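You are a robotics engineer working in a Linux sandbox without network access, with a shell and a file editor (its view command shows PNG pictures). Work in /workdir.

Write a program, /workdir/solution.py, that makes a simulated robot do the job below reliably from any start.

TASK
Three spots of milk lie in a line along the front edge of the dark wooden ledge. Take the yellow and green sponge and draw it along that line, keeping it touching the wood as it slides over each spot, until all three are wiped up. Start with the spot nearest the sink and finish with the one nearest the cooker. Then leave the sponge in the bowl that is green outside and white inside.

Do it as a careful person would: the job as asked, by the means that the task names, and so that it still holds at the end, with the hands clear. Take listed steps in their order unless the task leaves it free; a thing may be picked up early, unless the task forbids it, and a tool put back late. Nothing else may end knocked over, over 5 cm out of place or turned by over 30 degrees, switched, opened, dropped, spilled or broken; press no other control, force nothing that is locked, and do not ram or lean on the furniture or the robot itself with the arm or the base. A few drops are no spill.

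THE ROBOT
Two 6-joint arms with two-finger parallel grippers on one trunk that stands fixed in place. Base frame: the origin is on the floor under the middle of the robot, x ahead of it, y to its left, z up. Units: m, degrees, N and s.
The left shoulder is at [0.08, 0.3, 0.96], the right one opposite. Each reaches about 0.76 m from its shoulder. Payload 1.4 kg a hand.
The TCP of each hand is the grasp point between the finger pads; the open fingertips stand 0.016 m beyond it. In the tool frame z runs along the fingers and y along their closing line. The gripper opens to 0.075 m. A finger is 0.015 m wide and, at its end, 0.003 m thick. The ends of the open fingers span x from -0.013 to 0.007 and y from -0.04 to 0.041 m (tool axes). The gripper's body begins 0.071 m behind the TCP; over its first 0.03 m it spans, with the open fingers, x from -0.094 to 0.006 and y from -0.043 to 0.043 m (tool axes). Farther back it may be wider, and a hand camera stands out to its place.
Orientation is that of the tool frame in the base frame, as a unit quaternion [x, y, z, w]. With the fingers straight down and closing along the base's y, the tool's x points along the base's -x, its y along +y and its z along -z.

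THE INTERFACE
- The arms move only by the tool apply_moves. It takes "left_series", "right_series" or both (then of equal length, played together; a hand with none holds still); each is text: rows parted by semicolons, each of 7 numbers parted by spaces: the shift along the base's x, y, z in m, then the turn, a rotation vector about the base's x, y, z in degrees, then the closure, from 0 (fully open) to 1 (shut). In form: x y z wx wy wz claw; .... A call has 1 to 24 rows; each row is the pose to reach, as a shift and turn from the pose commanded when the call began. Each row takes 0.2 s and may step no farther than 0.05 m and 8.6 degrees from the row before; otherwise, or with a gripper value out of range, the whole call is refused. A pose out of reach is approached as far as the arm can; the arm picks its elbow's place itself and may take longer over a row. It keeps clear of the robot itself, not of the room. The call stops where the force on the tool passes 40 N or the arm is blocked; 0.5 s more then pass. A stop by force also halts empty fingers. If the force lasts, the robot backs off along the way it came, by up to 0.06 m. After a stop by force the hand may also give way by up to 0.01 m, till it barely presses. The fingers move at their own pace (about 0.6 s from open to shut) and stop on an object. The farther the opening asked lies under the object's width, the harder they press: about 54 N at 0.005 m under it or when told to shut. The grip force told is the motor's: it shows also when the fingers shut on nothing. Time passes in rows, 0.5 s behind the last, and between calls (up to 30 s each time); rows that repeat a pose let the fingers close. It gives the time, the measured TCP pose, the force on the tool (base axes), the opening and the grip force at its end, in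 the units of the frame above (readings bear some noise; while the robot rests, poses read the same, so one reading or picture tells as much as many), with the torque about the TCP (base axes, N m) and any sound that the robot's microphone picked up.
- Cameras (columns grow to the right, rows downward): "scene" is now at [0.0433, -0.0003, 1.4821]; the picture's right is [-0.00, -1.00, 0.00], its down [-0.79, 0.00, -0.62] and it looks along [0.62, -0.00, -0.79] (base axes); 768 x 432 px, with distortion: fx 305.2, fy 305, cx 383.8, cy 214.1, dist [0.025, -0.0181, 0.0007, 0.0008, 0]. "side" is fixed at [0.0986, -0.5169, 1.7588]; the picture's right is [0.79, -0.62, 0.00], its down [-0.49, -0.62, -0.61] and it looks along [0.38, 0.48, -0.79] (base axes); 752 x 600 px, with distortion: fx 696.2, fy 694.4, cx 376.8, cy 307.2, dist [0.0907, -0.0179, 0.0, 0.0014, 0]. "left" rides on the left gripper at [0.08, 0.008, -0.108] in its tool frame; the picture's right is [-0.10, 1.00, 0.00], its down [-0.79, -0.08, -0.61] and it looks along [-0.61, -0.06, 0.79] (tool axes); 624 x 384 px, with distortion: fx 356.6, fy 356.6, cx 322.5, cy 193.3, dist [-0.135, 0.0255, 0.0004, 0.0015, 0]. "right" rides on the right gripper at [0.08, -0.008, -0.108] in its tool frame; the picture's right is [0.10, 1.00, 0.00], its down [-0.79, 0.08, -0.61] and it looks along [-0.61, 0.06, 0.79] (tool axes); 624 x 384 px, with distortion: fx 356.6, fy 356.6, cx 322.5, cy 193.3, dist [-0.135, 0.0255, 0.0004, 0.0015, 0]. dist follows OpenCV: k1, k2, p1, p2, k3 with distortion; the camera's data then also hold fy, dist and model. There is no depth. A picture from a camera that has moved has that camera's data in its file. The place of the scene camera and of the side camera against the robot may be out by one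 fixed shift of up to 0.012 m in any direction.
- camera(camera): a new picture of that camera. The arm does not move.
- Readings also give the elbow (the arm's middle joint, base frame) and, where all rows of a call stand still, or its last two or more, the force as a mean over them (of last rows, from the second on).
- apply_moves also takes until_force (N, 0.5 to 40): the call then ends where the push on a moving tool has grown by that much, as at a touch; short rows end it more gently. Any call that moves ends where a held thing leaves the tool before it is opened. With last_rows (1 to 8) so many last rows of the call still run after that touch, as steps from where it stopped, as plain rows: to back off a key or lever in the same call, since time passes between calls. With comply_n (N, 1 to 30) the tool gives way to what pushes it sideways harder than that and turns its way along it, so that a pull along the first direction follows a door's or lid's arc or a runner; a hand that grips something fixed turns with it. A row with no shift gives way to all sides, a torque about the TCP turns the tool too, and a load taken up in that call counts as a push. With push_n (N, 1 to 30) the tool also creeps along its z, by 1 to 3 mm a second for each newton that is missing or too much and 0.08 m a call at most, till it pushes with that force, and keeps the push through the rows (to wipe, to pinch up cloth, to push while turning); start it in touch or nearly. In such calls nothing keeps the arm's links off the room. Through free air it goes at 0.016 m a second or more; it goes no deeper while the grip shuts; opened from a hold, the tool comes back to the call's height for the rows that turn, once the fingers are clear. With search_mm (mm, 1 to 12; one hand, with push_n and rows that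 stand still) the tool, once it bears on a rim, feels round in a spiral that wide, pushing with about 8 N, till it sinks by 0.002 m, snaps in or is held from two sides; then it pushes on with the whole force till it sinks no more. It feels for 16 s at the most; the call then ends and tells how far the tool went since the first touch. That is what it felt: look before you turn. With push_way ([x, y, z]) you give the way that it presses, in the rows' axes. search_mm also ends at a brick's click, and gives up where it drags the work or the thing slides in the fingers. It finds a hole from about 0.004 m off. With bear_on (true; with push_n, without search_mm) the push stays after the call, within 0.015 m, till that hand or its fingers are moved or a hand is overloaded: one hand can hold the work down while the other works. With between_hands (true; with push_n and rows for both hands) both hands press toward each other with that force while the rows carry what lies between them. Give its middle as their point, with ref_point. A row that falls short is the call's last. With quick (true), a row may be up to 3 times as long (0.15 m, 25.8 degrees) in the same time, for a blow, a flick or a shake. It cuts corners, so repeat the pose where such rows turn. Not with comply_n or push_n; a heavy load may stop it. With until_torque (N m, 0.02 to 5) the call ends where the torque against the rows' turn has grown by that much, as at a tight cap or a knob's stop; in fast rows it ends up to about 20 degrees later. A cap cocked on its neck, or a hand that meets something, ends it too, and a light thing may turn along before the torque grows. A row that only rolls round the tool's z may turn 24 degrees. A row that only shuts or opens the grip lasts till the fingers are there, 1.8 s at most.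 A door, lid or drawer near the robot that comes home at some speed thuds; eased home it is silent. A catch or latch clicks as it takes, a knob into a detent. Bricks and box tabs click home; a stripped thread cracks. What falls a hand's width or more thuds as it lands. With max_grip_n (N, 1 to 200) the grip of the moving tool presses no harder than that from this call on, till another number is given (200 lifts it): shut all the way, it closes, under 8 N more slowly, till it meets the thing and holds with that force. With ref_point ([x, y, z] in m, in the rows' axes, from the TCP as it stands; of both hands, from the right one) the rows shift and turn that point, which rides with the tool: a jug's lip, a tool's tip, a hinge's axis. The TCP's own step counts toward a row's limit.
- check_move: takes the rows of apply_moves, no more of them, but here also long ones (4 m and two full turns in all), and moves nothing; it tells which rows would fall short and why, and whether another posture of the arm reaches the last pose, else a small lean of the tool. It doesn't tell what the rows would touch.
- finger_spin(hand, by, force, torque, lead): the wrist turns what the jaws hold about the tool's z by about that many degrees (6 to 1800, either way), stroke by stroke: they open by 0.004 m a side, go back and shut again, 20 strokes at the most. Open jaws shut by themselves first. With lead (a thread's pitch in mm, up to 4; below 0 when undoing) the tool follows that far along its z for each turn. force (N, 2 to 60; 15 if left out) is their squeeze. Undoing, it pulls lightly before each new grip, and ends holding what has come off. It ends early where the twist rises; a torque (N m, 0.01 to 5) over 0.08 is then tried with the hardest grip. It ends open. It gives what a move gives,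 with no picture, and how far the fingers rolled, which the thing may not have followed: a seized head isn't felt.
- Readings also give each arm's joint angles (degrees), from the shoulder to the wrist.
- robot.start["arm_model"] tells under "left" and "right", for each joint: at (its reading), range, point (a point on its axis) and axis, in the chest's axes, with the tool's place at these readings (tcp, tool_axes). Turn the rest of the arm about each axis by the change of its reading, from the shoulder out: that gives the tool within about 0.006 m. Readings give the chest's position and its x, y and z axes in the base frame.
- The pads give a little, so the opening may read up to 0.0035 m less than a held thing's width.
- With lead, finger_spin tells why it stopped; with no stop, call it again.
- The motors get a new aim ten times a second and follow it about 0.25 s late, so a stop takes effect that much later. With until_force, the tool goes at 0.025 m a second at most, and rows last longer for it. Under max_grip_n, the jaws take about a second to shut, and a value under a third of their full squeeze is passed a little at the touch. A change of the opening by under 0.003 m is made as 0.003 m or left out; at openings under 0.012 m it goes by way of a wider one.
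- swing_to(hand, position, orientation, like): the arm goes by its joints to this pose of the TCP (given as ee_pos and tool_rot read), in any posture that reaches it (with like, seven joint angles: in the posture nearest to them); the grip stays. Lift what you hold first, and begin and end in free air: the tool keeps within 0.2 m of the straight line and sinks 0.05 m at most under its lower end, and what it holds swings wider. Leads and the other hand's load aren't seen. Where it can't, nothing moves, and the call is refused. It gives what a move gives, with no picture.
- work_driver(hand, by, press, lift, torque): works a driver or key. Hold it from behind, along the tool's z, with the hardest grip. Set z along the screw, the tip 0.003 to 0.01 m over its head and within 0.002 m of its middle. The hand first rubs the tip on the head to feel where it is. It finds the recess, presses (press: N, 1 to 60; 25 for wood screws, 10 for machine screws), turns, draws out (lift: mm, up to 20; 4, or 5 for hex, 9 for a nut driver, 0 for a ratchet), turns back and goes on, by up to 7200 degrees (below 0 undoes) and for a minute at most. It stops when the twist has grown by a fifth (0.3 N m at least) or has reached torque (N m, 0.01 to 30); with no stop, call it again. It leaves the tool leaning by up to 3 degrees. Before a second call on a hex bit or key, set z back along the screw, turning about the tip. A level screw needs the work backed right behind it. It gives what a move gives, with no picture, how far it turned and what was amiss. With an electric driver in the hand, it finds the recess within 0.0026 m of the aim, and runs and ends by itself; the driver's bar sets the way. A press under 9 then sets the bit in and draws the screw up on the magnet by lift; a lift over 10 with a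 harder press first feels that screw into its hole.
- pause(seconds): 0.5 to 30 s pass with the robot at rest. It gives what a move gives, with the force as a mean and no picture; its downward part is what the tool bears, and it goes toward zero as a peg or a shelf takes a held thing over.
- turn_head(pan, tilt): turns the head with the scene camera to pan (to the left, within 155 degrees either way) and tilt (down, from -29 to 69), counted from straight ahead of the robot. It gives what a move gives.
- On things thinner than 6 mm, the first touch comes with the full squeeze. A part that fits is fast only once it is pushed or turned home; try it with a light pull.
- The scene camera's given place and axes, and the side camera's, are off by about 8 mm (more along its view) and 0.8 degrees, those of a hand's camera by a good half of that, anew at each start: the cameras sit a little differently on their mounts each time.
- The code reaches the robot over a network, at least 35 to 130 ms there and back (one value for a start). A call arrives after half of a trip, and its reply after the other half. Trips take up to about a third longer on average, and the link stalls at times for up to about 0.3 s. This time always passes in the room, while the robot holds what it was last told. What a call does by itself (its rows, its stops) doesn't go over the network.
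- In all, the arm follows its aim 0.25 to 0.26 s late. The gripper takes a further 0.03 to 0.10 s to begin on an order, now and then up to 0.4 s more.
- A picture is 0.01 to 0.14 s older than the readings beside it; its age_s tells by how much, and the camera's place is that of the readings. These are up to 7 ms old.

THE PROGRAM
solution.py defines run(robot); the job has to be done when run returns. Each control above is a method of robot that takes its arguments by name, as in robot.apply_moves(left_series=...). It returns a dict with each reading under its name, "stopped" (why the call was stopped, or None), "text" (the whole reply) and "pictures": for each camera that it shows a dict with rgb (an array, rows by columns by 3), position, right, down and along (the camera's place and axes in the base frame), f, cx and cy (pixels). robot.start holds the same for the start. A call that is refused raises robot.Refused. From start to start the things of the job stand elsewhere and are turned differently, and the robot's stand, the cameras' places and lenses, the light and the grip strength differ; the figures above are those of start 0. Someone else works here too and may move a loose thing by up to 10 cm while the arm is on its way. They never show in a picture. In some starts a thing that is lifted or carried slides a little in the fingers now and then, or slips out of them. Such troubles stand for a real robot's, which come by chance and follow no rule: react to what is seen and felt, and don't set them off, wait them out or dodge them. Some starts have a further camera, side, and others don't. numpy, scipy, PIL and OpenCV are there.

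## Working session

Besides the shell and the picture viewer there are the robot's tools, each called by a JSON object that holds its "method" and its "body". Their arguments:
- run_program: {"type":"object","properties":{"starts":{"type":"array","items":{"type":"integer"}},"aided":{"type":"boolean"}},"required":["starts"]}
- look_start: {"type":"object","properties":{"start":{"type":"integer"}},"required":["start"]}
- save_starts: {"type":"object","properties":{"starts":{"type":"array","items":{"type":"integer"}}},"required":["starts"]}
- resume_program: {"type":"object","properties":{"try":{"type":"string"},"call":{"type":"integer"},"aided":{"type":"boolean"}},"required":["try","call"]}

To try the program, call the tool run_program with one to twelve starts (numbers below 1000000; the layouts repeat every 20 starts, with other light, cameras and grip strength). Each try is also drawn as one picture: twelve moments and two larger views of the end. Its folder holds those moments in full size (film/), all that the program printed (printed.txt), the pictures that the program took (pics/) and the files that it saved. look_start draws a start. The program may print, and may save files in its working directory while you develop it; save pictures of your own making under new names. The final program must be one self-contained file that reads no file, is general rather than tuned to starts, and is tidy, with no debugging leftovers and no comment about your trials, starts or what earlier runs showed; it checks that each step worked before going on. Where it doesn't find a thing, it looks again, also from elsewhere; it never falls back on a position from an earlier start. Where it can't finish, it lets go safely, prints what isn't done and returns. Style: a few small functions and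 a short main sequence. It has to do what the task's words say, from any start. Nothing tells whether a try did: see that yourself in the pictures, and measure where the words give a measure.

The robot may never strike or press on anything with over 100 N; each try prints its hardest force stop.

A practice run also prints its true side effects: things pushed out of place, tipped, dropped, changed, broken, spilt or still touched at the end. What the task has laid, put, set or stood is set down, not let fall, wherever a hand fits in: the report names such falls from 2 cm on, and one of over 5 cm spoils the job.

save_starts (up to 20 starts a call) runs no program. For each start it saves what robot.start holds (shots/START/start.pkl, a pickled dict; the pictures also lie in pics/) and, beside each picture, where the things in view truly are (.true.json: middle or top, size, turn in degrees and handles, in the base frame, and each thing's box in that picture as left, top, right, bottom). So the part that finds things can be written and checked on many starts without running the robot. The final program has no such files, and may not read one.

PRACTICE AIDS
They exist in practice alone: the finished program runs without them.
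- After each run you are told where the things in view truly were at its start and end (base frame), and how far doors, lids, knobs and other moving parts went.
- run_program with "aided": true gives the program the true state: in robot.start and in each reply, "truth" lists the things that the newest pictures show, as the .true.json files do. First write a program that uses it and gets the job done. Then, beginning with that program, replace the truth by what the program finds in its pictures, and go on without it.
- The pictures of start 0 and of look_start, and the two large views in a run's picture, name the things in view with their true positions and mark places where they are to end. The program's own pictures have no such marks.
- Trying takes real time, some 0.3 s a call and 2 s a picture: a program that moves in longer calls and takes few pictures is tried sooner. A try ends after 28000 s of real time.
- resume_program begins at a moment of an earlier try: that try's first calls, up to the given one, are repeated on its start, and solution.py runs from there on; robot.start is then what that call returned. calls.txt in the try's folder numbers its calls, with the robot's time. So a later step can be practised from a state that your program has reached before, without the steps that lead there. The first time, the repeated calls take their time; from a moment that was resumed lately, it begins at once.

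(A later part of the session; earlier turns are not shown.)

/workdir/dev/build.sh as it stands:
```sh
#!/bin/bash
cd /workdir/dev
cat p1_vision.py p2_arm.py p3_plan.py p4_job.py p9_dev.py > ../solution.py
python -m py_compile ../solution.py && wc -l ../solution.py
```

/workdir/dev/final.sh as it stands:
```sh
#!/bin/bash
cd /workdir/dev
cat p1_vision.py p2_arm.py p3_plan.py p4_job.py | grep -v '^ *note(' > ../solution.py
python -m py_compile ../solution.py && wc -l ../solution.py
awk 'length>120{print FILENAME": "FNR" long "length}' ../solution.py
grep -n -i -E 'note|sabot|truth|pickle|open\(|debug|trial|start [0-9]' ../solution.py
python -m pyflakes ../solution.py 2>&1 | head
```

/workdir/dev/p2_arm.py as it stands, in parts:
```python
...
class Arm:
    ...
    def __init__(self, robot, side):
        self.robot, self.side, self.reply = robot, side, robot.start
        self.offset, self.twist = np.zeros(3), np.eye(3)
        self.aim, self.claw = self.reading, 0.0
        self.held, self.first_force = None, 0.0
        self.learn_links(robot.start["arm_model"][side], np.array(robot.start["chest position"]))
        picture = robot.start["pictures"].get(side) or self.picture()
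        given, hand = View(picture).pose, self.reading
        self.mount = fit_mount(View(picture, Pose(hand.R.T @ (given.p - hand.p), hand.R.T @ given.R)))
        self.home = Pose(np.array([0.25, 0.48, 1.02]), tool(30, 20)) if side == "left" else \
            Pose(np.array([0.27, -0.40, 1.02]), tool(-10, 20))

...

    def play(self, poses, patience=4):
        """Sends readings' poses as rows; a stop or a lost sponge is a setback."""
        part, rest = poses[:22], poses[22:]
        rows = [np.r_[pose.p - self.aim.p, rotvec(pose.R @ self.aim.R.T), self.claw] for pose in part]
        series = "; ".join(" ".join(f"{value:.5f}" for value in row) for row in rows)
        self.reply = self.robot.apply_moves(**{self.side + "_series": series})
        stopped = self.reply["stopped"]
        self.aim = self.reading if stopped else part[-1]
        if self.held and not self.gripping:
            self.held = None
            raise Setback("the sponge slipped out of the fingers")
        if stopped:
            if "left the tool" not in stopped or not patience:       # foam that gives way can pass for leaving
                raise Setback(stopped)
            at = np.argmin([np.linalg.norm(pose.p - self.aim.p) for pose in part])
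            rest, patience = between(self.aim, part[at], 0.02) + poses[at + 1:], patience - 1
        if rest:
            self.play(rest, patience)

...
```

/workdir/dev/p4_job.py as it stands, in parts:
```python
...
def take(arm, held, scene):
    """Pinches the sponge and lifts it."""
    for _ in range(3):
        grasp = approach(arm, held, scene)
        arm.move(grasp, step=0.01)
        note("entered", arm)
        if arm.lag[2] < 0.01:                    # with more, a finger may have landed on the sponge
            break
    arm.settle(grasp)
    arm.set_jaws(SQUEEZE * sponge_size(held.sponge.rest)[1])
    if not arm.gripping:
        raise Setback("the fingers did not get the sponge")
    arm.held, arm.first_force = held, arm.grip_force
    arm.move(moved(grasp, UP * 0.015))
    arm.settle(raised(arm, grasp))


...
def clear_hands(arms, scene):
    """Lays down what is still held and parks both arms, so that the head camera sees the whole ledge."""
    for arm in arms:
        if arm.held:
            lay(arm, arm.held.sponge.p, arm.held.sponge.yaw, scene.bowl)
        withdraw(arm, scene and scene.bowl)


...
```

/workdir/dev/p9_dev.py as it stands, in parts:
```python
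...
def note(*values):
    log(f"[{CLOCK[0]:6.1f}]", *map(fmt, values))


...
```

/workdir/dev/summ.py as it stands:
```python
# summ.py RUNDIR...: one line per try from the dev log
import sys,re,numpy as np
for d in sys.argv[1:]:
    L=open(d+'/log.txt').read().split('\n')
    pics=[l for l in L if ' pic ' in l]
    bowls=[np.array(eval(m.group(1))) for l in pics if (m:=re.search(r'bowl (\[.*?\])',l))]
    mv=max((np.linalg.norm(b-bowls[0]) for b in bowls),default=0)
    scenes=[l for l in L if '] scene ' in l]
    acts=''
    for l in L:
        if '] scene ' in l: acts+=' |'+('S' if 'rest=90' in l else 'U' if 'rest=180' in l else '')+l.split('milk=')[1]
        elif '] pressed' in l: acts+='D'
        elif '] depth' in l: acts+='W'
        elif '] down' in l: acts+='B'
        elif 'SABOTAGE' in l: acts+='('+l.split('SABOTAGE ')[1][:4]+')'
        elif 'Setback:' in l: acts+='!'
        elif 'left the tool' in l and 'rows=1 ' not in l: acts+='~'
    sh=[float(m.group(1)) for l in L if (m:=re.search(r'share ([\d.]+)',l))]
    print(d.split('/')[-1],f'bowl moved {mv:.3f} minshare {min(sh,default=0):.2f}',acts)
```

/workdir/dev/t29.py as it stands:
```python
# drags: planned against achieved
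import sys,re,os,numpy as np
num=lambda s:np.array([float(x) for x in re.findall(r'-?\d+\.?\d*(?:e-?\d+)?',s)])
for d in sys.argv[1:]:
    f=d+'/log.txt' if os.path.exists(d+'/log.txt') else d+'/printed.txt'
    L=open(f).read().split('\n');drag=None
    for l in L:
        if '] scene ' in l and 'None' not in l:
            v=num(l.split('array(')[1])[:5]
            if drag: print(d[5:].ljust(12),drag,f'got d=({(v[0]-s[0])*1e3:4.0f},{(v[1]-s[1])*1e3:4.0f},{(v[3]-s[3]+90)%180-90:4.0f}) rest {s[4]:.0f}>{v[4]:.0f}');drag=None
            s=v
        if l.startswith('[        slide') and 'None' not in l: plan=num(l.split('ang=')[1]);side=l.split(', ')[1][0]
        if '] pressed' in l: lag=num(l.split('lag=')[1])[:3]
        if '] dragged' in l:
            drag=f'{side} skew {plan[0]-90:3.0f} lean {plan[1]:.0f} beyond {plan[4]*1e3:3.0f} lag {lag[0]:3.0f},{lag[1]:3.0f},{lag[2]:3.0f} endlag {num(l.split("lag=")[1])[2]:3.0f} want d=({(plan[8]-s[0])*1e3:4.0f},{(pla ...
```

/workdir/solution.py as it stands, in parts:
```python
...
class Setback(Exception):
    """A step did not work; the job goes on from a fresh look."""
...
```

{"method": "run_program", "body": {"starts": [1020,1027], "aided": true}}

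```text
start 1020: the program ran to its end; ended at 181 s after 114 calls; force stops 0; side effects: none; picture: runs/030_start1020/film.png
truly, at the start (base frame, m): sponge middle [0.447, -0.117, 0.926]; cereal bowl middle [0.54, -0.319, 0.944], turned 118.0 degrees; spinach leaf middle [0.746, 0.272, 0.918], turned -69.0 degrees; seasoning jar middle [0.693, 0.088, 0.973], turned -20.0 degrees
truly, at the end (base frame, m): sponge middle [0.54, -0.322, 0.951]; cereal bowl middle [0.54, -0.319, 0.944], turned 118.0 degrees
truly, parts that move: salt canister spout turns from 0 (shut) to 60 (open) degrees: -0 at the start, -0 to -0 on the way, -0 at the end; seasoning jar flip lid turns from 0 (shut) to 150 (open) degrees: -0 at the start, -0 to -0 on the way, -0 at the end

start 1027: the program ran to its end; ended at 158 s after 99 calls; force stops 0; side effects: none; picture: runs/030_start1027/film.png
truly, at the start (base frame, m): sponge middle [0.579, 0.012, 0.926]; cereal bowl middle [0.572, -0.18, 0.944], turned -32.0 degrees; seasoning jar middle [0.693, 0.188, 0.973], turned -20.0 degrees; seasoning jar flip lid middle [0.693, 0.188, 1.04], turned to -0.0 degrees (shut 0.0, open 150.0); spinach leaf middle [0.746, 0.372, 0.918], turned -69.0 degrees
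truly, at the end (base frame, m): sponge middle [0.571, -0.179, 0.961]; cereal bowl middle [0.572, -0.18, 0.944], turned -32.0 degrees
truly, parts that move: seasoning jar flip lid turns from 0 (shut) to 150 (open) degrees: -0 at the start, -0 to -0 on the way, -0 at the end; salt canister spout turns from 0 (shut) to 60 (open) degrees: -0 at the start, -0 to -0 on the way, -0 at the end
```

```bash
cd /workdir/dev; cp old/final_b.py ../solution.py; python summ.py ../runs/030*; python t29.py ../runs/030*; grep -E "left the tool" ../runs/030_start1020/log.txt | sed -e 's/  */ /g' | cut -c1-150
```

```text
030_start1020 bowl moved 0.000 minshare 0.99  |3~~ |3W |0B |0
030_start1027 bowl moved 0.000 minshare 0.73  |3D |S3W |S0B |0
ns/030_start1027 l skew -25 lean 45 beyond -19 lag   4, -2, 17 endlag   6 want d=(-130, -28,  53) got d=(-129, -22,  27) rest 0>90
 #16 r rows=1 t=27.6 p=[0.45, -0.1132, 0.9278] ang=[66.1 28.6 0.7] F=[3.2, 0.5, 1.4] w=0.0319 gf=12.3 stopped in row 1 (right hand): the held thing le
 #24 r rows=3 t=41.7 p=[0.4513, -0.0976, 0.9293] ang=[-30.5 29.2 -1.4] F=[-1.1, -0.2, 0.3] w=0.0344 gf=10.3 stopped in row 3 (right hand): the held th
 #26 r rows=3 t=44.9 p=[0.4524, -0.0981, 0.9288] ang=[-30.5 29.5 -1.3] F=[2.8, 2.5, 1.7] w=0.0319 gf=12.4 stopped in row 3 (right hand): the held thin
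 #43 l rows=1 t=72.5 p=[0.4453, -0.1045, 0.9402] ang=[-26.2 39.6 -3.4] F=[-2.5, 1.2, 0.1] w=0.0325 gf=11.3 stopped in row 1 (left hand): the held thin
 #98 r rows=1 t=155.8 p=[0.4531, -0.0538, 0.9269] ang=[-13.3 28.7 -1.1] F=[0.1, 0.1, 1.9] w=0.0319 gf=12.3 stopped in row 1 (right hand): the held thi
```

```bash
cd /workdir/dev; python - <<'EOF'
s=open('p2_arm.py').read()
s=s.replace("def play(self, poses, patience=4):","def play(self, poses, patience=8):")
s=s.replace("self.held, self.first_force = None, 0.0","self.held, self.first_force, self.first_offset = None, 0.0, self.offset")
open('p2_arm.py','w').write(s)
s=open('p4_job.py').read()
s=s.replace("arm.held, arm.first_force = held, arm.grip_force","arm.held, arm.first_force, arm.first_offset = held, arm.grip_force, arm.offset")
s=s.replace('''    """Lays down what is still held and parks both arms, so that the head camera sees the whole ledge."""
    for arm in arms:
        if arm.held:
''','''    """Lays what is still held back where it was taken and parks both arms, so that the whole ledge is in view."""
    for arm in arms:
        if arm.held:
            arm.offset = arm.first_offset
''')
open('p4_job.py','w').write(s)
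EOF
cat > x_abort.py <<'EOF'


_slide, _aborted = slide, []


def slide(arm, corners):
    if _aborted:
        return _slide(arm, corners)
    _aborted.append(1)
    _slide(arm, corners[:2])
    note("SABOTAGE stop")
    raise Setback("injected stop in the stroke")
EOF
./build.sh; cat x_abort.py >> ../solution.py; grep -n first_offset ../solution.py
```

```text
1126 ../solution.py
412:        self.held, self.first_force, self.first_offset = None, 0.0, self.offset
793:    arm.held, arm.first_force, arm.first_offset = held, arm.grip_force, arm.offset
967:            arm.offset = arm.first_offset
```

{"method": "run_program", "body": {"starts": [1020,140,137,131], "aided": true}}

```text
start 1020: the program ran to its end; ended at 178 s after 148 calls; force stops 0; side effects: sponge is still touched; sponge was laid on the spill, not wiped over it; picture: runs/031_start1020/film.png
truly, at the start (base frame, m): sponge middle [0.447, -0.117, 0.926]; cereal bowl middle [0.54, -0.319, 0.944], turned 118.0 degrees; spinach leaf middle [0.746, 0.272, 0.918], turned -69.0 degrees; seasoning jar middle [0.693, 0.088, 0.973], turned -20.0 degrees
truly, at the end (base frame, m): sponge middle [0.279, -0.4, 0.977]; cereal bowl middle [0.54, -0.319, 0.944], turned 118.0 degrees
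truly, parts that move: salt canister spout turns from 0 (shut) to 60 (open) degrees: -0 at the start, -0 to -0 on the way, -0 at the end; seasoning jar flip lid turns from 0 (shut) to 150 (open) degrees: -0 at the start, -0 to -0 on the way, -0 at the end
Setback: the sponge, the bowl or the three spots cannot be seen
Setback: the sponge, the bowl or the three spots cannot be seen
Setback: the sponge, the bowl or the three spots cannot be seen
Setback: the sponge, the bowl or the three spots cannot be seen
Setback: the sponge, the bowl or the three spots cannot be seen
Setback: the sponge, the bowl or the three spots cannot be seen
Setback: the sponge, the bowl or the three spots cannot be seen
Setback: the sponge, the bowl or the three spots cannot be seen
Setback: the sponge, the bowl or the three spots cannot be seen
Setback: the sponge, the bowl or the three spots cannot be seen
Setback: the sponge, the bowl or the three spots cannot be seen
Setback: the sponge, the bowl or the three spots cannot be seen
Setback: the sponge, the bowl or the three spots cannot be seen
Setback: the sponge, the bowl or the three spots cannot be seen
Setback: the sponge, the bowl or the three spots cannot be seen
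Not done: the milk is not all wiped up.
Not done: the sponge is not in the bowl.

start 140: the program ran to its end; ended at 243 s after 151 calls; force stops 0; side effects: none; picture: runs/031_start140/film.png
truly, at the start (base frame, m): sponge middle [0.447, -0.117, 0.926]; cereal bowl middle [0.54, -0.319, 0.944], turned 118.0 degrees; spinach leaf middle [0.746, 0.272, 0.918], turned -69.0 degrees; seasoning jar middle [0.693, 0.088, 0.973], turned -20.0 degrees
truly, at the end (base frame, m): sponge middle [0.539, -0.32, 0.95]; cereal bowl middle [0.54, -0.319, 0.944], turned 118.0 degrees
truly, parts that move: salt canister spout turns from 0 (shut) to 60 (open) degrees: -0 at the start, -0 to -0 on the way, -0 at the end; seasoning jar flip lid turns from 0 (shut) to 150 (open) degrees: -0 at the start, -0 to -0 on the way, -0 at the end
Setback: injected stop in the stroke

start 137: the program ran to its end; ended at 233 s after 153 calls; force stops 0; side effects: none; picture: runs/031_start137/film.png
truly, at the start (base frame, m): sponge middle [0.439, -0.096, 0.926]; cereal bowl middle [0.461, -0.233, 0.944], turned 64.0 degrees; spinach leaf middle [0.722, -0.517, 0.979], turned 10.0 degrees; spinach leaf middle [0.729, -0.53, 0.98], turned -169.0 degrees; spinach leaf middle [0.739, -0.49, 0.971], turned -47.0 degrees; spinach leaf middle [0.743, -0.479, 0.977], turned -42.0 degrees; spinach leaf middle [0.73, -0.562, 0.974], turned -140.0 degrees; spinach leaf middle [0.767, -0.458, 0.973], turned 107.0 degrees; spinach leaf middle [0.768, -0.465, 0.975], turned 104.0 degrees; spinach leaf middle [0.754, -0.59, 0.972], turned -126.0 degrees; spinach leaf middle [0.779, -0.514, 0.971], turned -22.0 degrees; frying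 pan middle [0.724, -0.547, 0.979], turned -78.0 degrees; spinach leaf middle [0.762, -0.586, 0.973], turned -133.0 degrees; seasoning jar middle [0.693, 0.138, 0.973], turned -20.0 degrees; spinach leaf middle [0.786, -0.532, 0.98], turned -57.0 degrees; spinach leaf middle [0.786, -0.547, 0.982], turned 121.0 degrees
truly, at the end (base frame, m): sponge middle [0.46, -0.231, 0.951]; cereal bowl middle [0.461, -0.233, 0.944], turned 64.0 degrees
truly, parts that move: salt canister spout turns from 0 (shut) to 60 (open) degrees: -0 at the start, -0 to -0 on the way, -0 at the end; seasoning jar flip lid turns from 0 (shut) to 150 (open) degrees: -0 at the start, -0 to -0 on the way, -0 at the end
Setback: injected stop in the stroke
Setback: something has been moved, at or near the sponge
Setback: the sponge is too far for this grip

start 131: the program ran to its end; ended at 199 s after 171 calls; force stops 0; side effects: sponge on the floor; sponge was dropped, not set down; picture: runs/031_start131/film.png
truly, at the start (base frame, m): sponge middle [0.539, -0.12, 0.926]; cereal bowl middle [0.548, -0.305, 0.944], turned 158.0 degrees; spinach leaf middle [0.746, 0.272, 0.918], turned -69.0 degrees; seasoning jar middle [0.693, 0.088, 0.973], turned -20.0 degrees
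truly, at the end (base frame, m): sponge middle [0.388, 0.379, 0.016]; cereal bowl middle [0.548, -0.305, 0.944], turned 158.0 degrees
truly, parts that move: salt canister spout turns from 0 (shut) to 60 (open) degrees: -0 at the start, -0 to -0 on the way, -0 at the end; seasoning jar flip lid turns from 0 (shut) to 150 (open) degrees: -0 at the start, -0 to -0 on the way, -0 at the end
Setback: injected stop in the stroke
Setback: the sponge, the bowl or the three spots cannot be seen
Setback: the sponge, the bowl or the three spots cannot be seen
Setback: the sponge, the bowl or the three spots cannot be seen
Setback: the sponge, the bowl or the three spots cannot be seen
Setback: the sponge, the bowl or the three spots cannot be seen
Setback: the sponge, the bowl or the three spots cannot be seen
Setback: the sponge, the bowl or the three spots cannot be seen
Setback: the sponge, the bowl or the three spots cannot be seen
Setback: the sponge, the bowl or the three spots cannot be seen
Setback: the sponge, the bowl or the three spots cannot be seen
Setback: the sponge, the bowl or the three spots cannot be seen
Setback: the sponge, the bowl or the three spots cannot be seen
Setback: the sponge, the bowl or the three spots cannot be seen
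Setback: the sponge, the bowl or the three spots cannot be seen
Not done: the milk is not all wiped up.
Not done: the sponge is not in the bowl.
```

```bash
cd /workdir/dev; ./final.sh; python summ.py ../runs/031*; for d in ../runs/031*; do echo $d; grep -B1 '\] scene' $d/log.txt | grep -E ' pic ' | sed -E 's/.*sponge (\[[^]]*\] yaw -?[0-9]+).*/\1/' | tr '\n' ';'; grep -m1 -o 'spots=.*\]\]' $d/log.txt; done
```

```text
981 ../solution.py
python3.13: No module named pyflakes
031_start1020 bowl moved 0.000 minshare 1.00  |3!!!!!!!!!!!!!!!
031_start131 bowl moved 0.000 minshare 0.84  |3D |3W(stop)!!!!!!!!!!!!!!!
031_start137 bowl moved 0.000 minshare 0.96  |3W(stop)! |3! |3! |3W |0B |0
031_start140 bowl moved 0.000 minshare 0.94  |3 |3W(stop)! |3W |0B |0
../runs/031_start1020
[0.447, -0.117, 0.926] yaw 65;spots=[[0.48, 0.251], [0.482, 0.127], [0.48, 0.007]]
../runs/031_start131
[0.539, -0.12, 0.926] yaw -69;[0.492, -0.129, 0.926] yaw -58;spots=[[0.477, 0.258], [0.477, 0.136], [0.475, 0.015]]
../runs/031_start137
[0.439, -0.096, 0.926] yaw -1;[0.425, -0.101, 0.926] yaw -4;[0.421, -0.096, 0.926] yaw -15;[0.421, -0.096, 0.926] yaw -15;[0.446, -0.016, 0.926] yaw 8;[0.46, -0.231, 0.951] yaw 8;spots=[[0.495, 0.31], [0.497, 0.187], [0.496, 0.06]]
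../runs/031_start140
[0.447, -0.117, 0.926] yaw 65;[0.442, -0.107, 0.926] yaw -27;[0.427, -0.114, 0.926] yaw -28;[0.446, -0.04, 0.926] yaw -12;[0.539, -0.32, 0.95] yaw -1;spots=[[0.476, 0.258], [0.477, 0.138], [0.475, 0.017]]
```

```bash
cd /workdir/dev; sed -n 12,40p ../runs/031_start1020/log.txt | sed -e 's/  */ /g' -e 's/stopped in row/STOP/' -e 's/: the held thing.*//' | cut -c1-170; echo; awk '/SABOTAGE stop/{f=1} f' ../runs/031_start131/log.txt | head -16 | sed -e 's/  */ /g' -e 's/stopped in row/STOP/' -e 's/: the held thing.*//' | cut -c1-170; ls ../runs/031_start1020/film ../runs/031_start131/film | tr '\n' ' '
```

```text
[ 17.6] sight offset [ 4. 1.5 -8.3] twist [ 1.8 -2.3 0.3] share 1.000 right pose=[ 0.4121 -0.157 1.0023] ang=[66. 32.4 -1.6] lag=[-0.8 -2.7 0.6] F=[-3.6, -1.5, -1.7] w=0.
 #9 r rows=6 t=19.8 p=[0.4403, -0.1302, 0.9625] ang=[65.8 27.6 1.5] F=[-3.3, -1.3, 0.8] w=0.075 gf=0.0 
 #10 r rows=3 t=21.0 p=[0.4415, -0.1301, 0.961] ang=[65.8 27.6 1.5] F=[-3.9, -1.7, -0.1] w=0.075 gf=0.0 
 #11 pic 2 right sponge [0.447, -0.117, 0.926] yaw 65 top 0.942 bowl [0.54, -0.319, 0.944]
[ 21.0] sight offset [ 3.1 -0.9 -8.4] twist [ 1.8 -2.3 0.4] share 1.000 right pose=[ 0.4384 -0.1292 0.9694] ang=[66.2 30.1 0.1] lag=[-2. -0.2 3. ] F=[-3.9, -1.7, -0.1] w=
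 #12 pic 3 scene sponge [0.447, -0.117, 0.926] yaw 65 top 0.942 bowl [0.54, -0.319, 0.944]
 #13 r rows=6 t=23.4 p=[0.45, -0.1136, 0.9319] ang=[65.9 28.1 1.1] F=[0.1, -0.7, 1.5] w=0.075 gf=0.0 
[ 23.4] entered right pose=[ 0.4469 -0.1127 0.9403] ang=[66.3 30.7 -0.3] lag=[1. 0.9 6. ] F=[0.1, -0.7, 1.5] w=0.075 gf=0.0
 #14 r rows=2 t=24.5 p=[0.45, -0.1136, 0.9319] ang=[65.9 28.1 1.1] F=[0.5, -0.9, 1.8] w=0.075 gf=0.1 
 #15 r rows=3 t=25.7 p=[0.4483, -0.1143, 0.9255] ang=[66. 28. 1.2] F=[1.2, -0.4, 0.8] w=0.075 gf=0.0 
 #16 r rows=1 t=27.6 p=[0.4496, -0.1142, 0.9269] ang=[65.9 28.3 1. ] F=[-0.9, -0.6, 0.3] w=0.0319 gf=12.6 STOP 1 (right hand)
 #17 r rows=1 t=28.4 p=[0.4495, -0.1147, 0.9263] ang=[65.8 28.3 1. ] F=[-5.8, -1.2, 0.8] w=0.0319 gf=12.3 
 #18 r rows=3 t=29.6 p=[0.4491, -0.1139, 0.9419] ang=[66. 27.8 1.4] F=[-5.5, -1.5, -1.0] w=0.0319 gf=11.5 
 #19 r rows=5 t=31.2 p=[0.4244, -0.1253, 0.9513] ang=[65.9 27.4 1.9] F=[3.9, 0.8, 0.7] w=0.0319 gf=11.6 
 #20 r rows=3 t=32.5 p=[0.4216, -0.1267, 0.9538] ang=[66. 27.3 2.1] F=[1.2, 0.6, -1.0] w=0.0319 gf=11.3 
 #21 r rows=17 t=36.5 p=[0.4227, -0.1138, 0.9556] ang=[-30.2 28.6 -2.4] F=[-3.3, -3.4, -1.0] w=0.0319 gf=11.4 
 #22 r rows=5 t=38.2 p=[0.4462, -0.0995, 0.9363] ang=[-30.2 28.4 -2.7] F=[-5.2, -3.4, -0.5] w=0.0319 gf=11.8 
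 #23 r rows=3 t=39.4 p=[0.45, -0.097, 0.9316] ang=[-30.2 28.9 -1.7] F=[1.3, 1.3, 1.2] w=0.0319 gf=11.6 
 #24 r rows=3 t=40.6 p=[0.4511, -0.0976, 0.9282] ang=[-30.3 29.1 -1.6] F=[2.2, 2.4, 4.3] w=0.0319 gf=11.8 
 #25 r rows=3 t=41.9 p=[0.4513, -0.0978, 0.9278] ang=[-30.2 29.2 -1.6] F=[4.4, 4.1, 5.5] w=0.0319 gf=12.1 
 #26 r rows=1 t=43.4 p=[0.4506, -0.0987, 0.9256] ang=[-30.3 29. -1.9] F=[0.2, 0.3, 2.7] w=0.075 gf=0.1 
 #27 r rows=9 t=45.8 p=[0.4156, -0.106, 0.9876] ang=[-30.2 28.4 -2.2] F=[4.7, 2.2, 0.9] w=0.075 gf=0.0 
 #28 r rows=14 t=49.3 p=[0.2744, -0.4008, 1.0109] ang=[-10.5 18.4 -2.6] F=[-1.2, 2.3, -1.3] w=0.075 gf=0.1 
 #30 pic 4 scene sponge [0.28, -0.399, 0.978] yaw -3 top 1.008 bowl [0.54, -0.319, 0.944]
 #32 pic 5 scene sponge [0.28, -0.399, 0.978] yaw -3 top 1.008 bowl [0.54, -0.319, 0.944]
 #34 pic 6 scene sponge [0.28, -0.399, 0.978] yaw -3 top 1.008 bowl [0.54, -0.319, 0.944]
 #36 pic 7 scene sponge [0.28, -0.399, 0.978] yaw -3 top 1.008 bowl [0.54, -0.319, 0.944]
[ 57.7] Setback: the sponge, the bowl or the three spots cannot be seen
 #38 pic 8 scene sponge [0.28, -0.399, 0.978] yaw -3 top 1.008 bowl [0.54, -0.319, 0.944]

[ 82.7] SABOTAGE stop
[ 82.7] Setback: injected stop in the stroke
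 #51 l rows=18 t=86.9 p=[0.4583, -0.1286, 0.9667] ang=[-59.6 43.1 -0.5] F=[-6.5, 5.9, -4.0] w=0.0346 gf=10.1 
 #52 l rows=6 t=88.6 p=[0.4796, -0.1501, 0.9476] ang=[-59.6 43.2 -0.4] F=[-7.1, 7.8, -3.0] w=0.0346 gf=10.3 
 #53 l rows=3 t=89.8 p=[0.4816, -0.1523, 0.9424] ang=[-59.7 43.6 -0.3] F=[6.4, -6.5, 6.2] w=0.0346 gf=11.0 
 #54 l rows=4 t=91.2 p=[0.4841, -0.1493, 0.9427] ang=[-60.2 43.9 -0.5] F=[4.2, -4.9, 4.0] w=0.0346 gf=10.7 
 #55 l rows=4 t=92.5 p=[0.4848, -0.1473, 0.9428] ang=[-60.8 44.2 -0.9] F=[0.7, -3.3, 1.8] w=0.0346 gf=10.7 
 #56 l rows=1 t=93.5 p=[0.4808, -0.1485, 0.9435] ang=[-61.5 44.2 -1.5] F=[4.1, -6.3, 3.8] w=0.0746 gf=0.0 
 #57 l rows=8 t=95.7 p=[0.4415, -0.1193, 0.9893] ang=[-62. 40.1 -3. ] F=[6.7, -6.3, 2.7] w=0.0746 gf=0.1 
 #58 l rows=22 t=100.6 p=[0.2592, 0.4263, 1.0391] ang=[26. 22.8 -2.8] F=[-0.2, -2.0, -2.3] w=0.0746 gf=0.0 ['heard: thud, thud']
 #59 l rows=2 t=101.6 p=[0.255, 0.4454, 1.0389] ang=[29.4 21.8 -3. ] F=[-0.8, -3.4, -3.6] w=0.0746 gf=0.1 
 #61 pic 10 scene sponge [0.388, 0.379, 0.016] yaw -16 top 0.032 bowl [0.548, -0.305, 0.944]
 #63 pic 11 scene sponge [0.388, 0.379, 0.016] yaw -16 top 0.032 bowl [0.548, -0.305, 0.944]
 #65 pic 12 scene sponge [0.388, 0.379, 0.016] yaw -16 top 0.032 bowl [0.548, -0.305, 0.944]
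 #67 pic 13 scene sponge [0.388, 0.379, 0.016] yaw -16 top 0.032 bowl [0.548, -0.305, 0.944]
[ 108.1] Setback: the sponge, the bowl or the three spots cannot be seen
../runs/031_start1020/film: 00_0s.png 01_42s.png 02_65s.png 03_89s.png 04_105s.png 05_121s.png 06_135s.png 07_143s.png 08_152s.png 09_162s.png 10_171s.png 11_178s.png  ../runs/031_start131/film: 00_0s.png 01_54s.png 02_93s.png 03_121s.png 04_141s.png 05_155s.png 06_162s.png 07_173s.png 08_184s.png 09_192s.png 10_196s.png 11_199s.png 
```

View /workdir/runs/031_start1020/film.png

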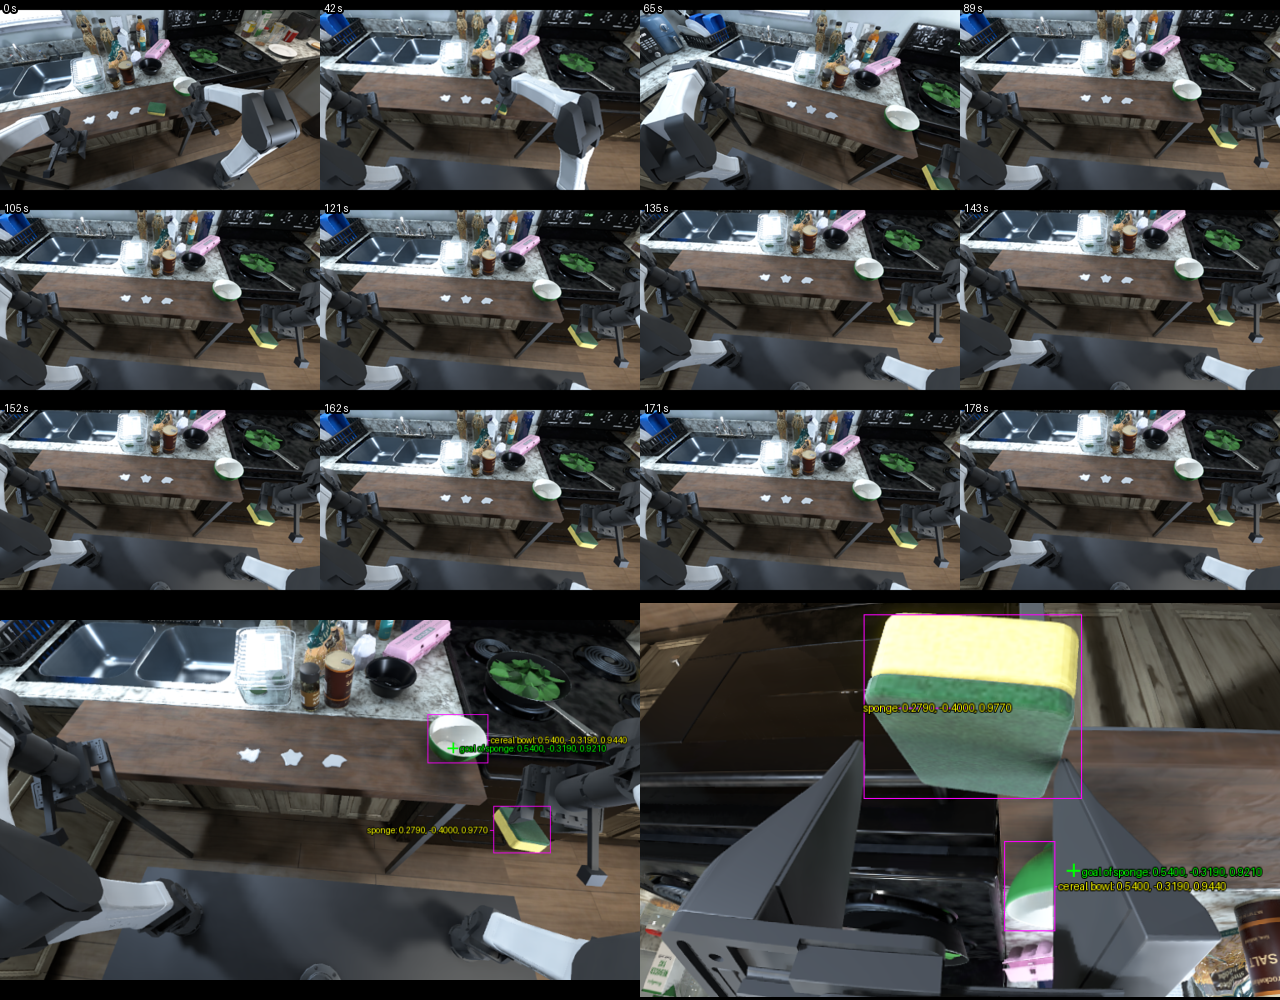

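```bash
cd /workdir/dev; cp ../solution.py old/final_c.py; cat > x_hook.py <<'EOF'
import numpy as np, cv2
from scipy.spatial.transform import Rotation


def run(robot):
    ims = []
    R = Rotation.from_quat(robot.start[SIDE + "_tool_rot"]).as_matrix()
    along, across, up = R[:, 2], R[:, 1], np.array([0, 0, 1.0])
    fwd = np.cross(across, up)

    def look(tag, r):
        c = robot.camera(camera=SIDE)
        s = robot.camera(camera="scene")
        t = [x for x in (c.get("truth") or []) + (s.get("truth") or []) if x["name"] == "sponge"]
        print(tag, r[SIDE + "_ee_pos"], "w", r[SIDE + "_gripper_width"], "gf", r[SIDE + "_gripper_force"], (r.get("stopped") or "")[:20], "sponge", t and t[0]["centre"], t and t[0]["top_z"])
        im = np.ascontiguousarray(c["pictures"][SIDE]["rgb"][..., ::-1]); cv2.putText(im, tag, (5, 375), 0, 1, (0, 255, 255), 2)
        ims.append(cv2.resize(im, None, fx=.66, fy=.66))

    def go(tag, shift, claw, n=3):
        shift = np.asarray(shift, float)
        r = robot.apply_moves(**{SIDE + "_series": "; ".join(" ".join(f"{v:.4f}" for v in (*(shift * k / n), 0, 0, 0, claw)) for k in range(1, n + 1))})
        look(tag, r)

    look("start", robot.start)
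    script(go, along, across, fwd, up)
    ims += [ims[0] * 0] * (-len(ims) % 4)
    cv2.imwrite("hook.png", np.vstack([np.hstack(ims[i:i + 4]) for i in range(0, len(ims), 4)]))
EOF
cat x_hook.py - > ../solution.py <<'EOF'

SIDE = "right"


def script(go, along, across, fwd, up):
    go("open", [0, 0, 0], 0, 1)
    go("back15", -along * 0.015, 0)
    go("back30", -along * 0.015, 0)
    go("back45", -along * 0.015, 0)
    go("back60", -along * 0.015, 0)
    go("up", up * 0.02, 0)
EOF
```

```text
(no output)
```

{"method": "resume_program", "body": {"try": "031_start1020", "call": 25, "aided": true}}

```text
start 1020: the program ran to its end; ended at 51 s after 20 calls; force stops 0; side effects: sponge was laid on the spill, not wiped over it; picture: runs/032_start1020/film.png
truly, at the start (base frame, m): sponge middle [0.447, -0.117, 0.926]; cereal bowl middle [0.54, -0.319, 0.944], turned 118.0 degrees; spinach leaf middle [0.746, 0.272, 0.918], turned -69.0 degrees; seasoning jar middle [0.693, 0.088, 0.973], turned -20.0 degrees
truly, at the end (base frame, m): sponge middle [0.443, -0.094, 0.926]; cereal bowl middle [0.54, -0.319, 0.944], turned 118.0 degrees; salt canister spout middle [0.722, -0.014, 1.047], turned to -0.0 degrees (shut 0.0, open 60.0); seasoning jar middle [0.693, 0.088, 0.973], turned -20.0 degrees; salt canister middle [0.73, 0.005, 0.979], turned -24.0 degrees; seasoning jar flip lid middle [0.693, 0.088, 1.04], turned to -0.0 degrees (shut 0.0, open 150.0); table fork middle [0.782, -0.132, 0.956], turned -50.0 degrees; black plastic bowl middle [0.807, -0.162, 0.939], turned -90.0 degrees
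truly, parts that move: salt canister spout turns from 0 (shut) to 60 (open) degrees: -0 at the start, -0 to -0 on the way, -0 at the end; seasoning jar flip lid turns from 0 (shut) to 150 (open) degrees: -0 at the start, -0 to -0 on the way, -0 at the end
start [0.4515, -0.098, 0.9277] w 0.0319 gf 12.0  sponge [0.446, -0.093, 0.927] 0.943
open [0.4506, -0.0986, 0.9259] w 0.075 gf 0.2  sponge [0.446, -0.093, 0.926] 0.942
back15 [0.4441, -0.0985, 0.9274] w 0.075 gf 0.0  sponge [0.445, -0.093, 0.926] 0.942
back30 [0.4364, -0.0948, 0.9359] w 0.075 gf 0.0  sponge [0.443, -0.094, 0.926] 0.942
back45 [0.4301, -0.0901, 0.9501] w 0.075 gf 0.1  sponge [0.443, -0.094, 0.926] 0.942
back60 [0.4249, -0.086, 0.9627] w 0.075 gf 0.0  sponge [0.443, -0.094, 0.926] 0.942
up [0.426, -0.0855, 0.9879] w 0.075 gf 0.0  sponge [0.443, -0.094, 0.926] 0.942
```

```bash
cd /workdir/dev; python - <<'EOF'
import glob,cv2,numpy as np
h=cv2.imread('../runs/032_start1020/hook.png')
P=sorted(glob.glob('../runs/032_start1020/pics/*scene.png'));Q=sorted(glob.glob('../runs/031_start1020/pics/*scene.png'))
ims=[cv2.resize(cv2.imread(p)[165:265,340:477],(412,300),interpolation=cv2.INTER_CUBIC) for p in (Q[1],P[1],P[-1],Q[3])]
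cv2.imwrite('v.png',np.vstack([h,np.hstack(ims)]))
EOF
```

```text
(no output)
```

View /workdir/dev/v.png

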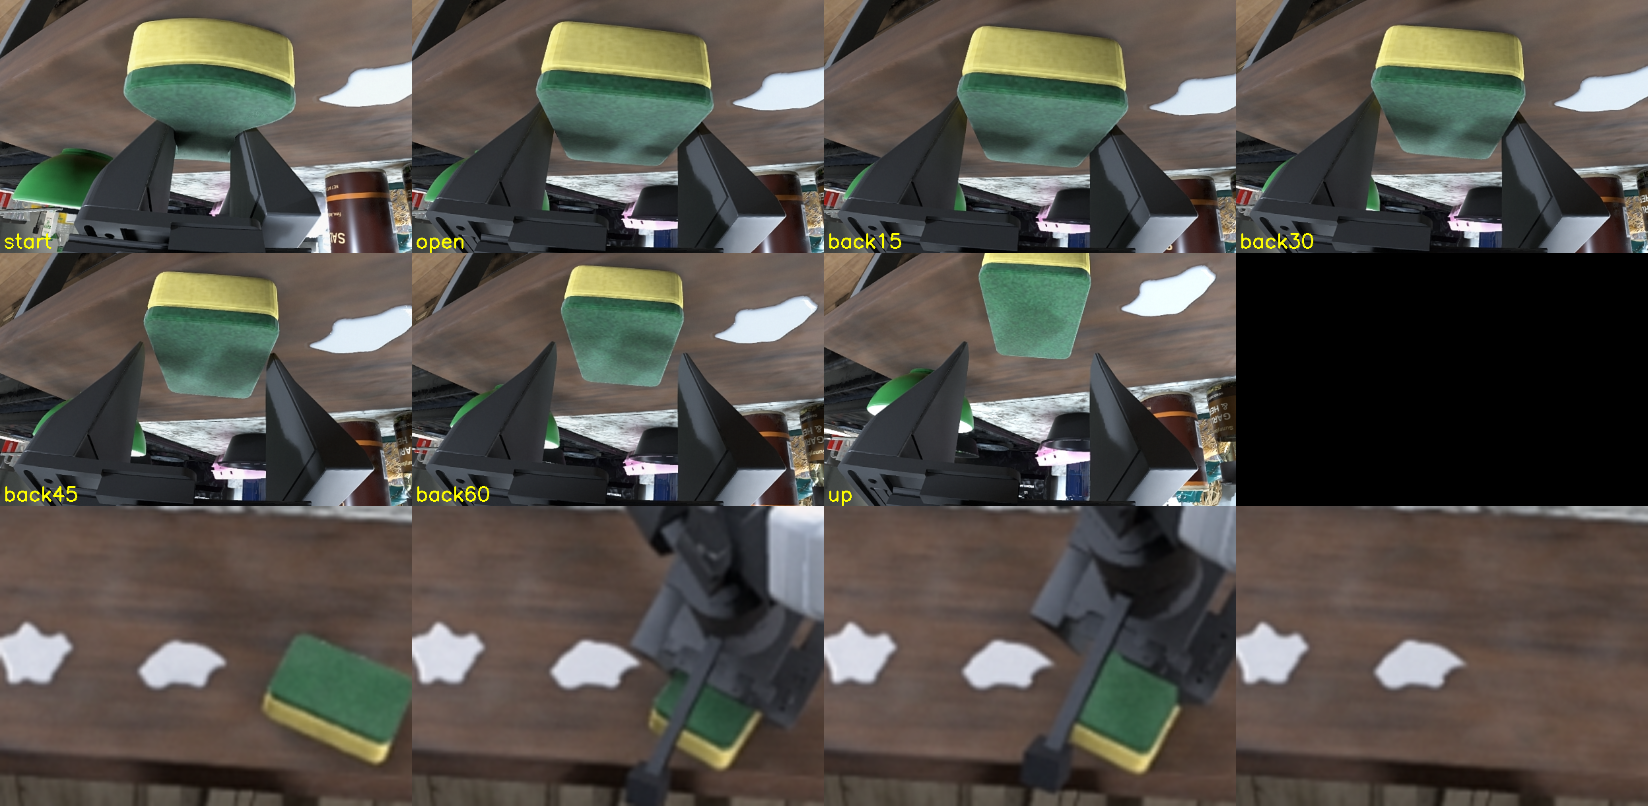

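```bash
cd /workdir/dev; cat x_hook.py - > ../solution.py <<'EOF'

SIDE = "left"


def script(go, along, across, fwd, up):
    go("open", [0, 0, 0], 0, 1)
    go("back15", -along * 0.015, 0)
    go("back30", -along * 0.015, 0)
    go("back45", -along * 0.015, 0)
    go("back60", -along * 0.015, 0)
    go("back75", -along * 0.015, 0)
    go("up", up * 0.02, 0)
EOF
```

```text
(no output)
```

{"method": "resume_program", "body": {"try": "031_start131", "call": 55, "aided": true}}

```text
start 131: the program ran to its end; ended at 101 s after 23 calls; force stops 0; side effects: none; picture: runs/033_start131/film.png
truly, at the start (base frame, m): sponge middle [0.539, -0.12, 0.926]; cereal bowl middle [0.548, -0.305, 0.944], turned 158.0 degrees; spinach leaf middle [0.746, 0.272, 0.918], turned -69.0 degrees; seasoning jar middle [0.693, 0.088, 0.973], turned -20.0 degrees
truly, at the end (base frame, m): sponge middle [0.482, -0.132, 0.926]; cereal bowl middle [0.548, -0.305, 0.944], turned 158.0 degrees; salt canister spout middle [0.722, -0.014, 1.047], turned to -0.0 degrees (shut 0.0, open 60.0); salt canister middle [0.73, 0.005, 0.979], turned -24.0 degrees; seasoning jar middle [0.693, 0.088, 0.973], turned -20.0 degrees; seasoning jar flip lid middle [0.693, 0.088, 1.04], turned to -0.0 degrees (shut 0.0, open 150.0); table fork middle [0.782, -0.132, 0.956], turned -50.0 degrees; black plastic bowl middle [0.807, -0.162, 0.939], turned -90.0 degrees
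truly, parts that move: salt canister spout turns from 0 (shut) to 60 (open) degrees: -0 at the start, -0 to -0 on the way, -0 at the end; seasoning jar flip lid turns from 0 (shut) to 150 (open) degrees: -0 at the start, -0 to -0 on the way, -0 at the end
start [0.4849, -0.1473, 0.9428] w 0.0346 gf 10.7  sponge [0.484, -0.136, 0.927] 0.945
open [0.4817, -0.1481, 0.9436] w 0.0746 gf 0.0  sponge [0.482, -0.136, 0.926] 0.942
back15 [0.4815, -0.1381, 0.9439] w 0.0746 gf 0.2  sponge [0.482, -0.136, 0.926] 0.942
back30 [0.4757, -0.1245, 0.9477] w 0.0746 gf 0.0  sponge [0.482, -0.133, 0.926] 0.942
back45 [0.4707, -0.1146, 0.9593] w 0.0746 gf 0.1  sponge [0.482, -0.132, 0.926] 0.942
back60 [0.4678, -0.1046, 0.9714] w 0.0746 gf 0.1  sponge [0.482, -0.132, 0.926] 0.942
back75 [0.4634, -0.0971, 0.984] w 0.0746 gf 0.0  sponge [0.482, -0.132, 0.926] 0.942
up [0.4609, -0.0944, 1.0099] w 0.0746 gf 0.0  sponge [0.482, -0.132, 0.926] 0.942
```

View /workdir/runs/033_start131/hook.png

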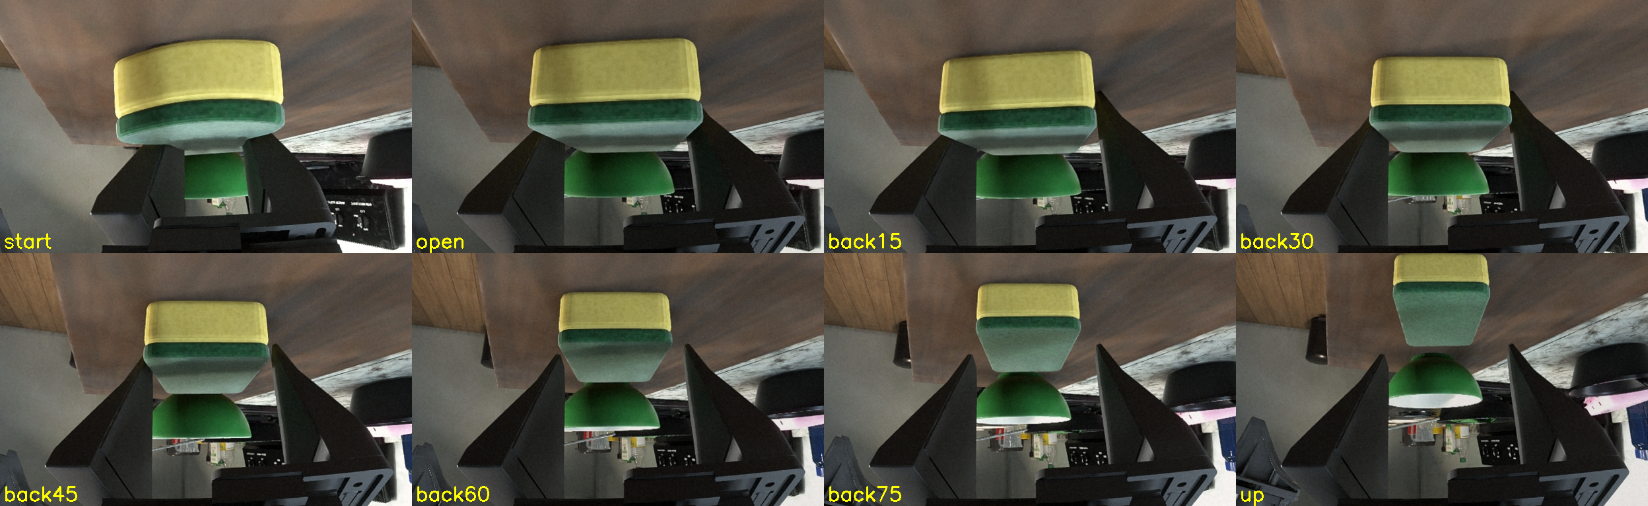

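```bash
cd /workdir/dev; cat x_hook.py - > ../solution.py <<'EOF'

SIDE = "right"


def script(go, along, across, fwd, up):
    go("down", -up * 0.03, 0)
    go("down2", -up * 0.012, 0)
    go("side", -across * 0.01, 0)
    go("back15", -along * 0.015, 0)
    go("back30", -along * 0.015, 0)
    go("back45", -along * 0.015, 0)
    go("back60", -along * 0.015, 0)
EOF
```

```text
(no output)
```

{"method": "resume_program", "body": {"try": "031_start1020", "call": 27, "aided": true}}

```text
start 1020: the program ran to its end; ended at 56 s after 23 calls; force stops 0; side effects: sponge is still touched; sponge was laid on the spill, not wiped over it; picture: runs/034_start1020/film.png
truly, at the start (base frame, m): sponge middle [0.447, -0.117, 0.926]; cereal bowl middle [0.54, -0.319, 0.944], turned 118.0 degrees; spinach leaf middle [0.746, 0.272, 0.918], turned -69.0 degrees; seasoning jar middle [0.693, 0.088, 0.973], turned -20.0 degrees
truly, at the end (base frame, m): sponge middle [0.392, -0.097, 0.969]; cereal bowl middle [0.54, -0.319, 0.944], turned 118.0 degrees; salt canister spout middle [0.722, -0.014, 1.047], turned to -0.0 degrees (shut 0.0, open 60.0); seasoning jar middle [0.693, 0.088, 0.973], turned -20.0 degrees; salt canister middle [0.73, 0.005, 0.979], turned -24.0 degrees; seasoning jar flip lid middle [0.693, 0.088, 1.04], turned to -0.0 degrees (shut 0.0, open 150.0); table fork middle [0.782, -0.132, 0.956], turned -50.0 degrees; black plastic bowl middle [0.807, -0.162, 0.939], turned -90.0 degrees
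truly, parts that move: salt canister spout turns from 0 (shut) to 60 (open) degrees: -0 at the start, -0 to -0 on the way, -0 at the end; seasoning jar flip lid turns from 0 (shut) to 150 (open) degrees: -0 at the start, -0 to -0 on the way, -0 at the end
start [0.4156, -0.1063, 0.9874] w 0.075 gf 0.0  sponge [0.423, -0.103, 0.956] 0.98
down [0.4136, -0.1074, 0.9589] w 0.075 gf 0.0  sponge [0.421, -0.105, 0.931] 0.951
down2 [0.4144, -0.1074, 0.9483] w 0.075 gf 0.0  sponge [0.42, -0.106, 0.926] 0.942
side [0.409, -0.1135, 0.9474] w 0.075 gf 0.0  sponge [0.417, -0.11, 0.926] 0.942
back15 [0.4037, -0.1137, 0.9559] w 0.075 gf 0.0  sponge [0.41, -0.112, 0.935] 0.96
back30 [0.3959, -0.1092, 0.9676] w 0.075 gf 0.1  sponge [0.404, -0.107, 0.942] 0.969
back45 [0.3903, -0.104, 0.982] w 0.075 gf 0.0  sponge [0.399, -0.101, 0.957] 0.984
back60 [0.384, -0.0998, 0.9947] w 0.075 gf 0.2  sponge [0.392, -0.097, 0.969] 0.996
```

View /workdir/runs/034_start1020/hook.png

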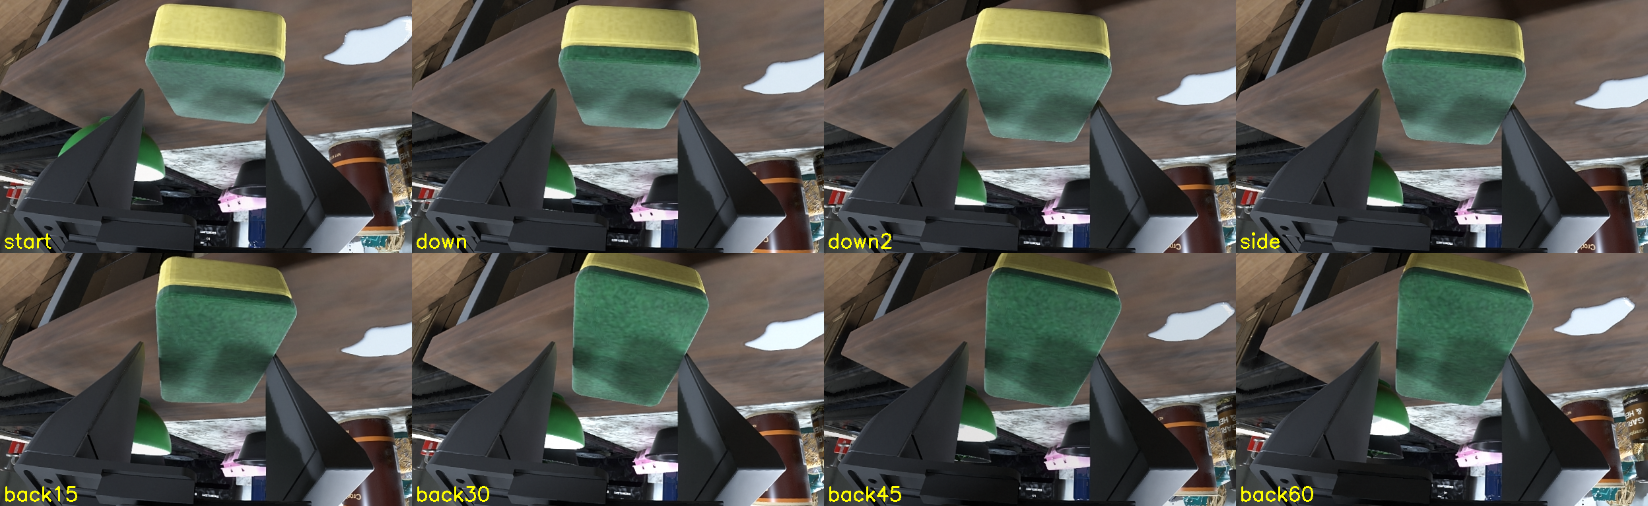

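```bash
cd /workdir/dev; cat x_hook.py - > ../solution.py <<'EOF'

SIDE = "right"


def script(go, along, across, fwd, up):
    go("down", -up * 0.042, 0, 4)
    go("push", along * 0.026, 0, 4)
    go("back15", -along * 0.015, 0)
    go("back30", -along * 0.015, 0)
    go("back45", -along * 0.015, 0)
    go("back60", -along * 0.015, 0)
    go("back75", -along * 0.015, 0)
EOF
```

```text
(no output)
```

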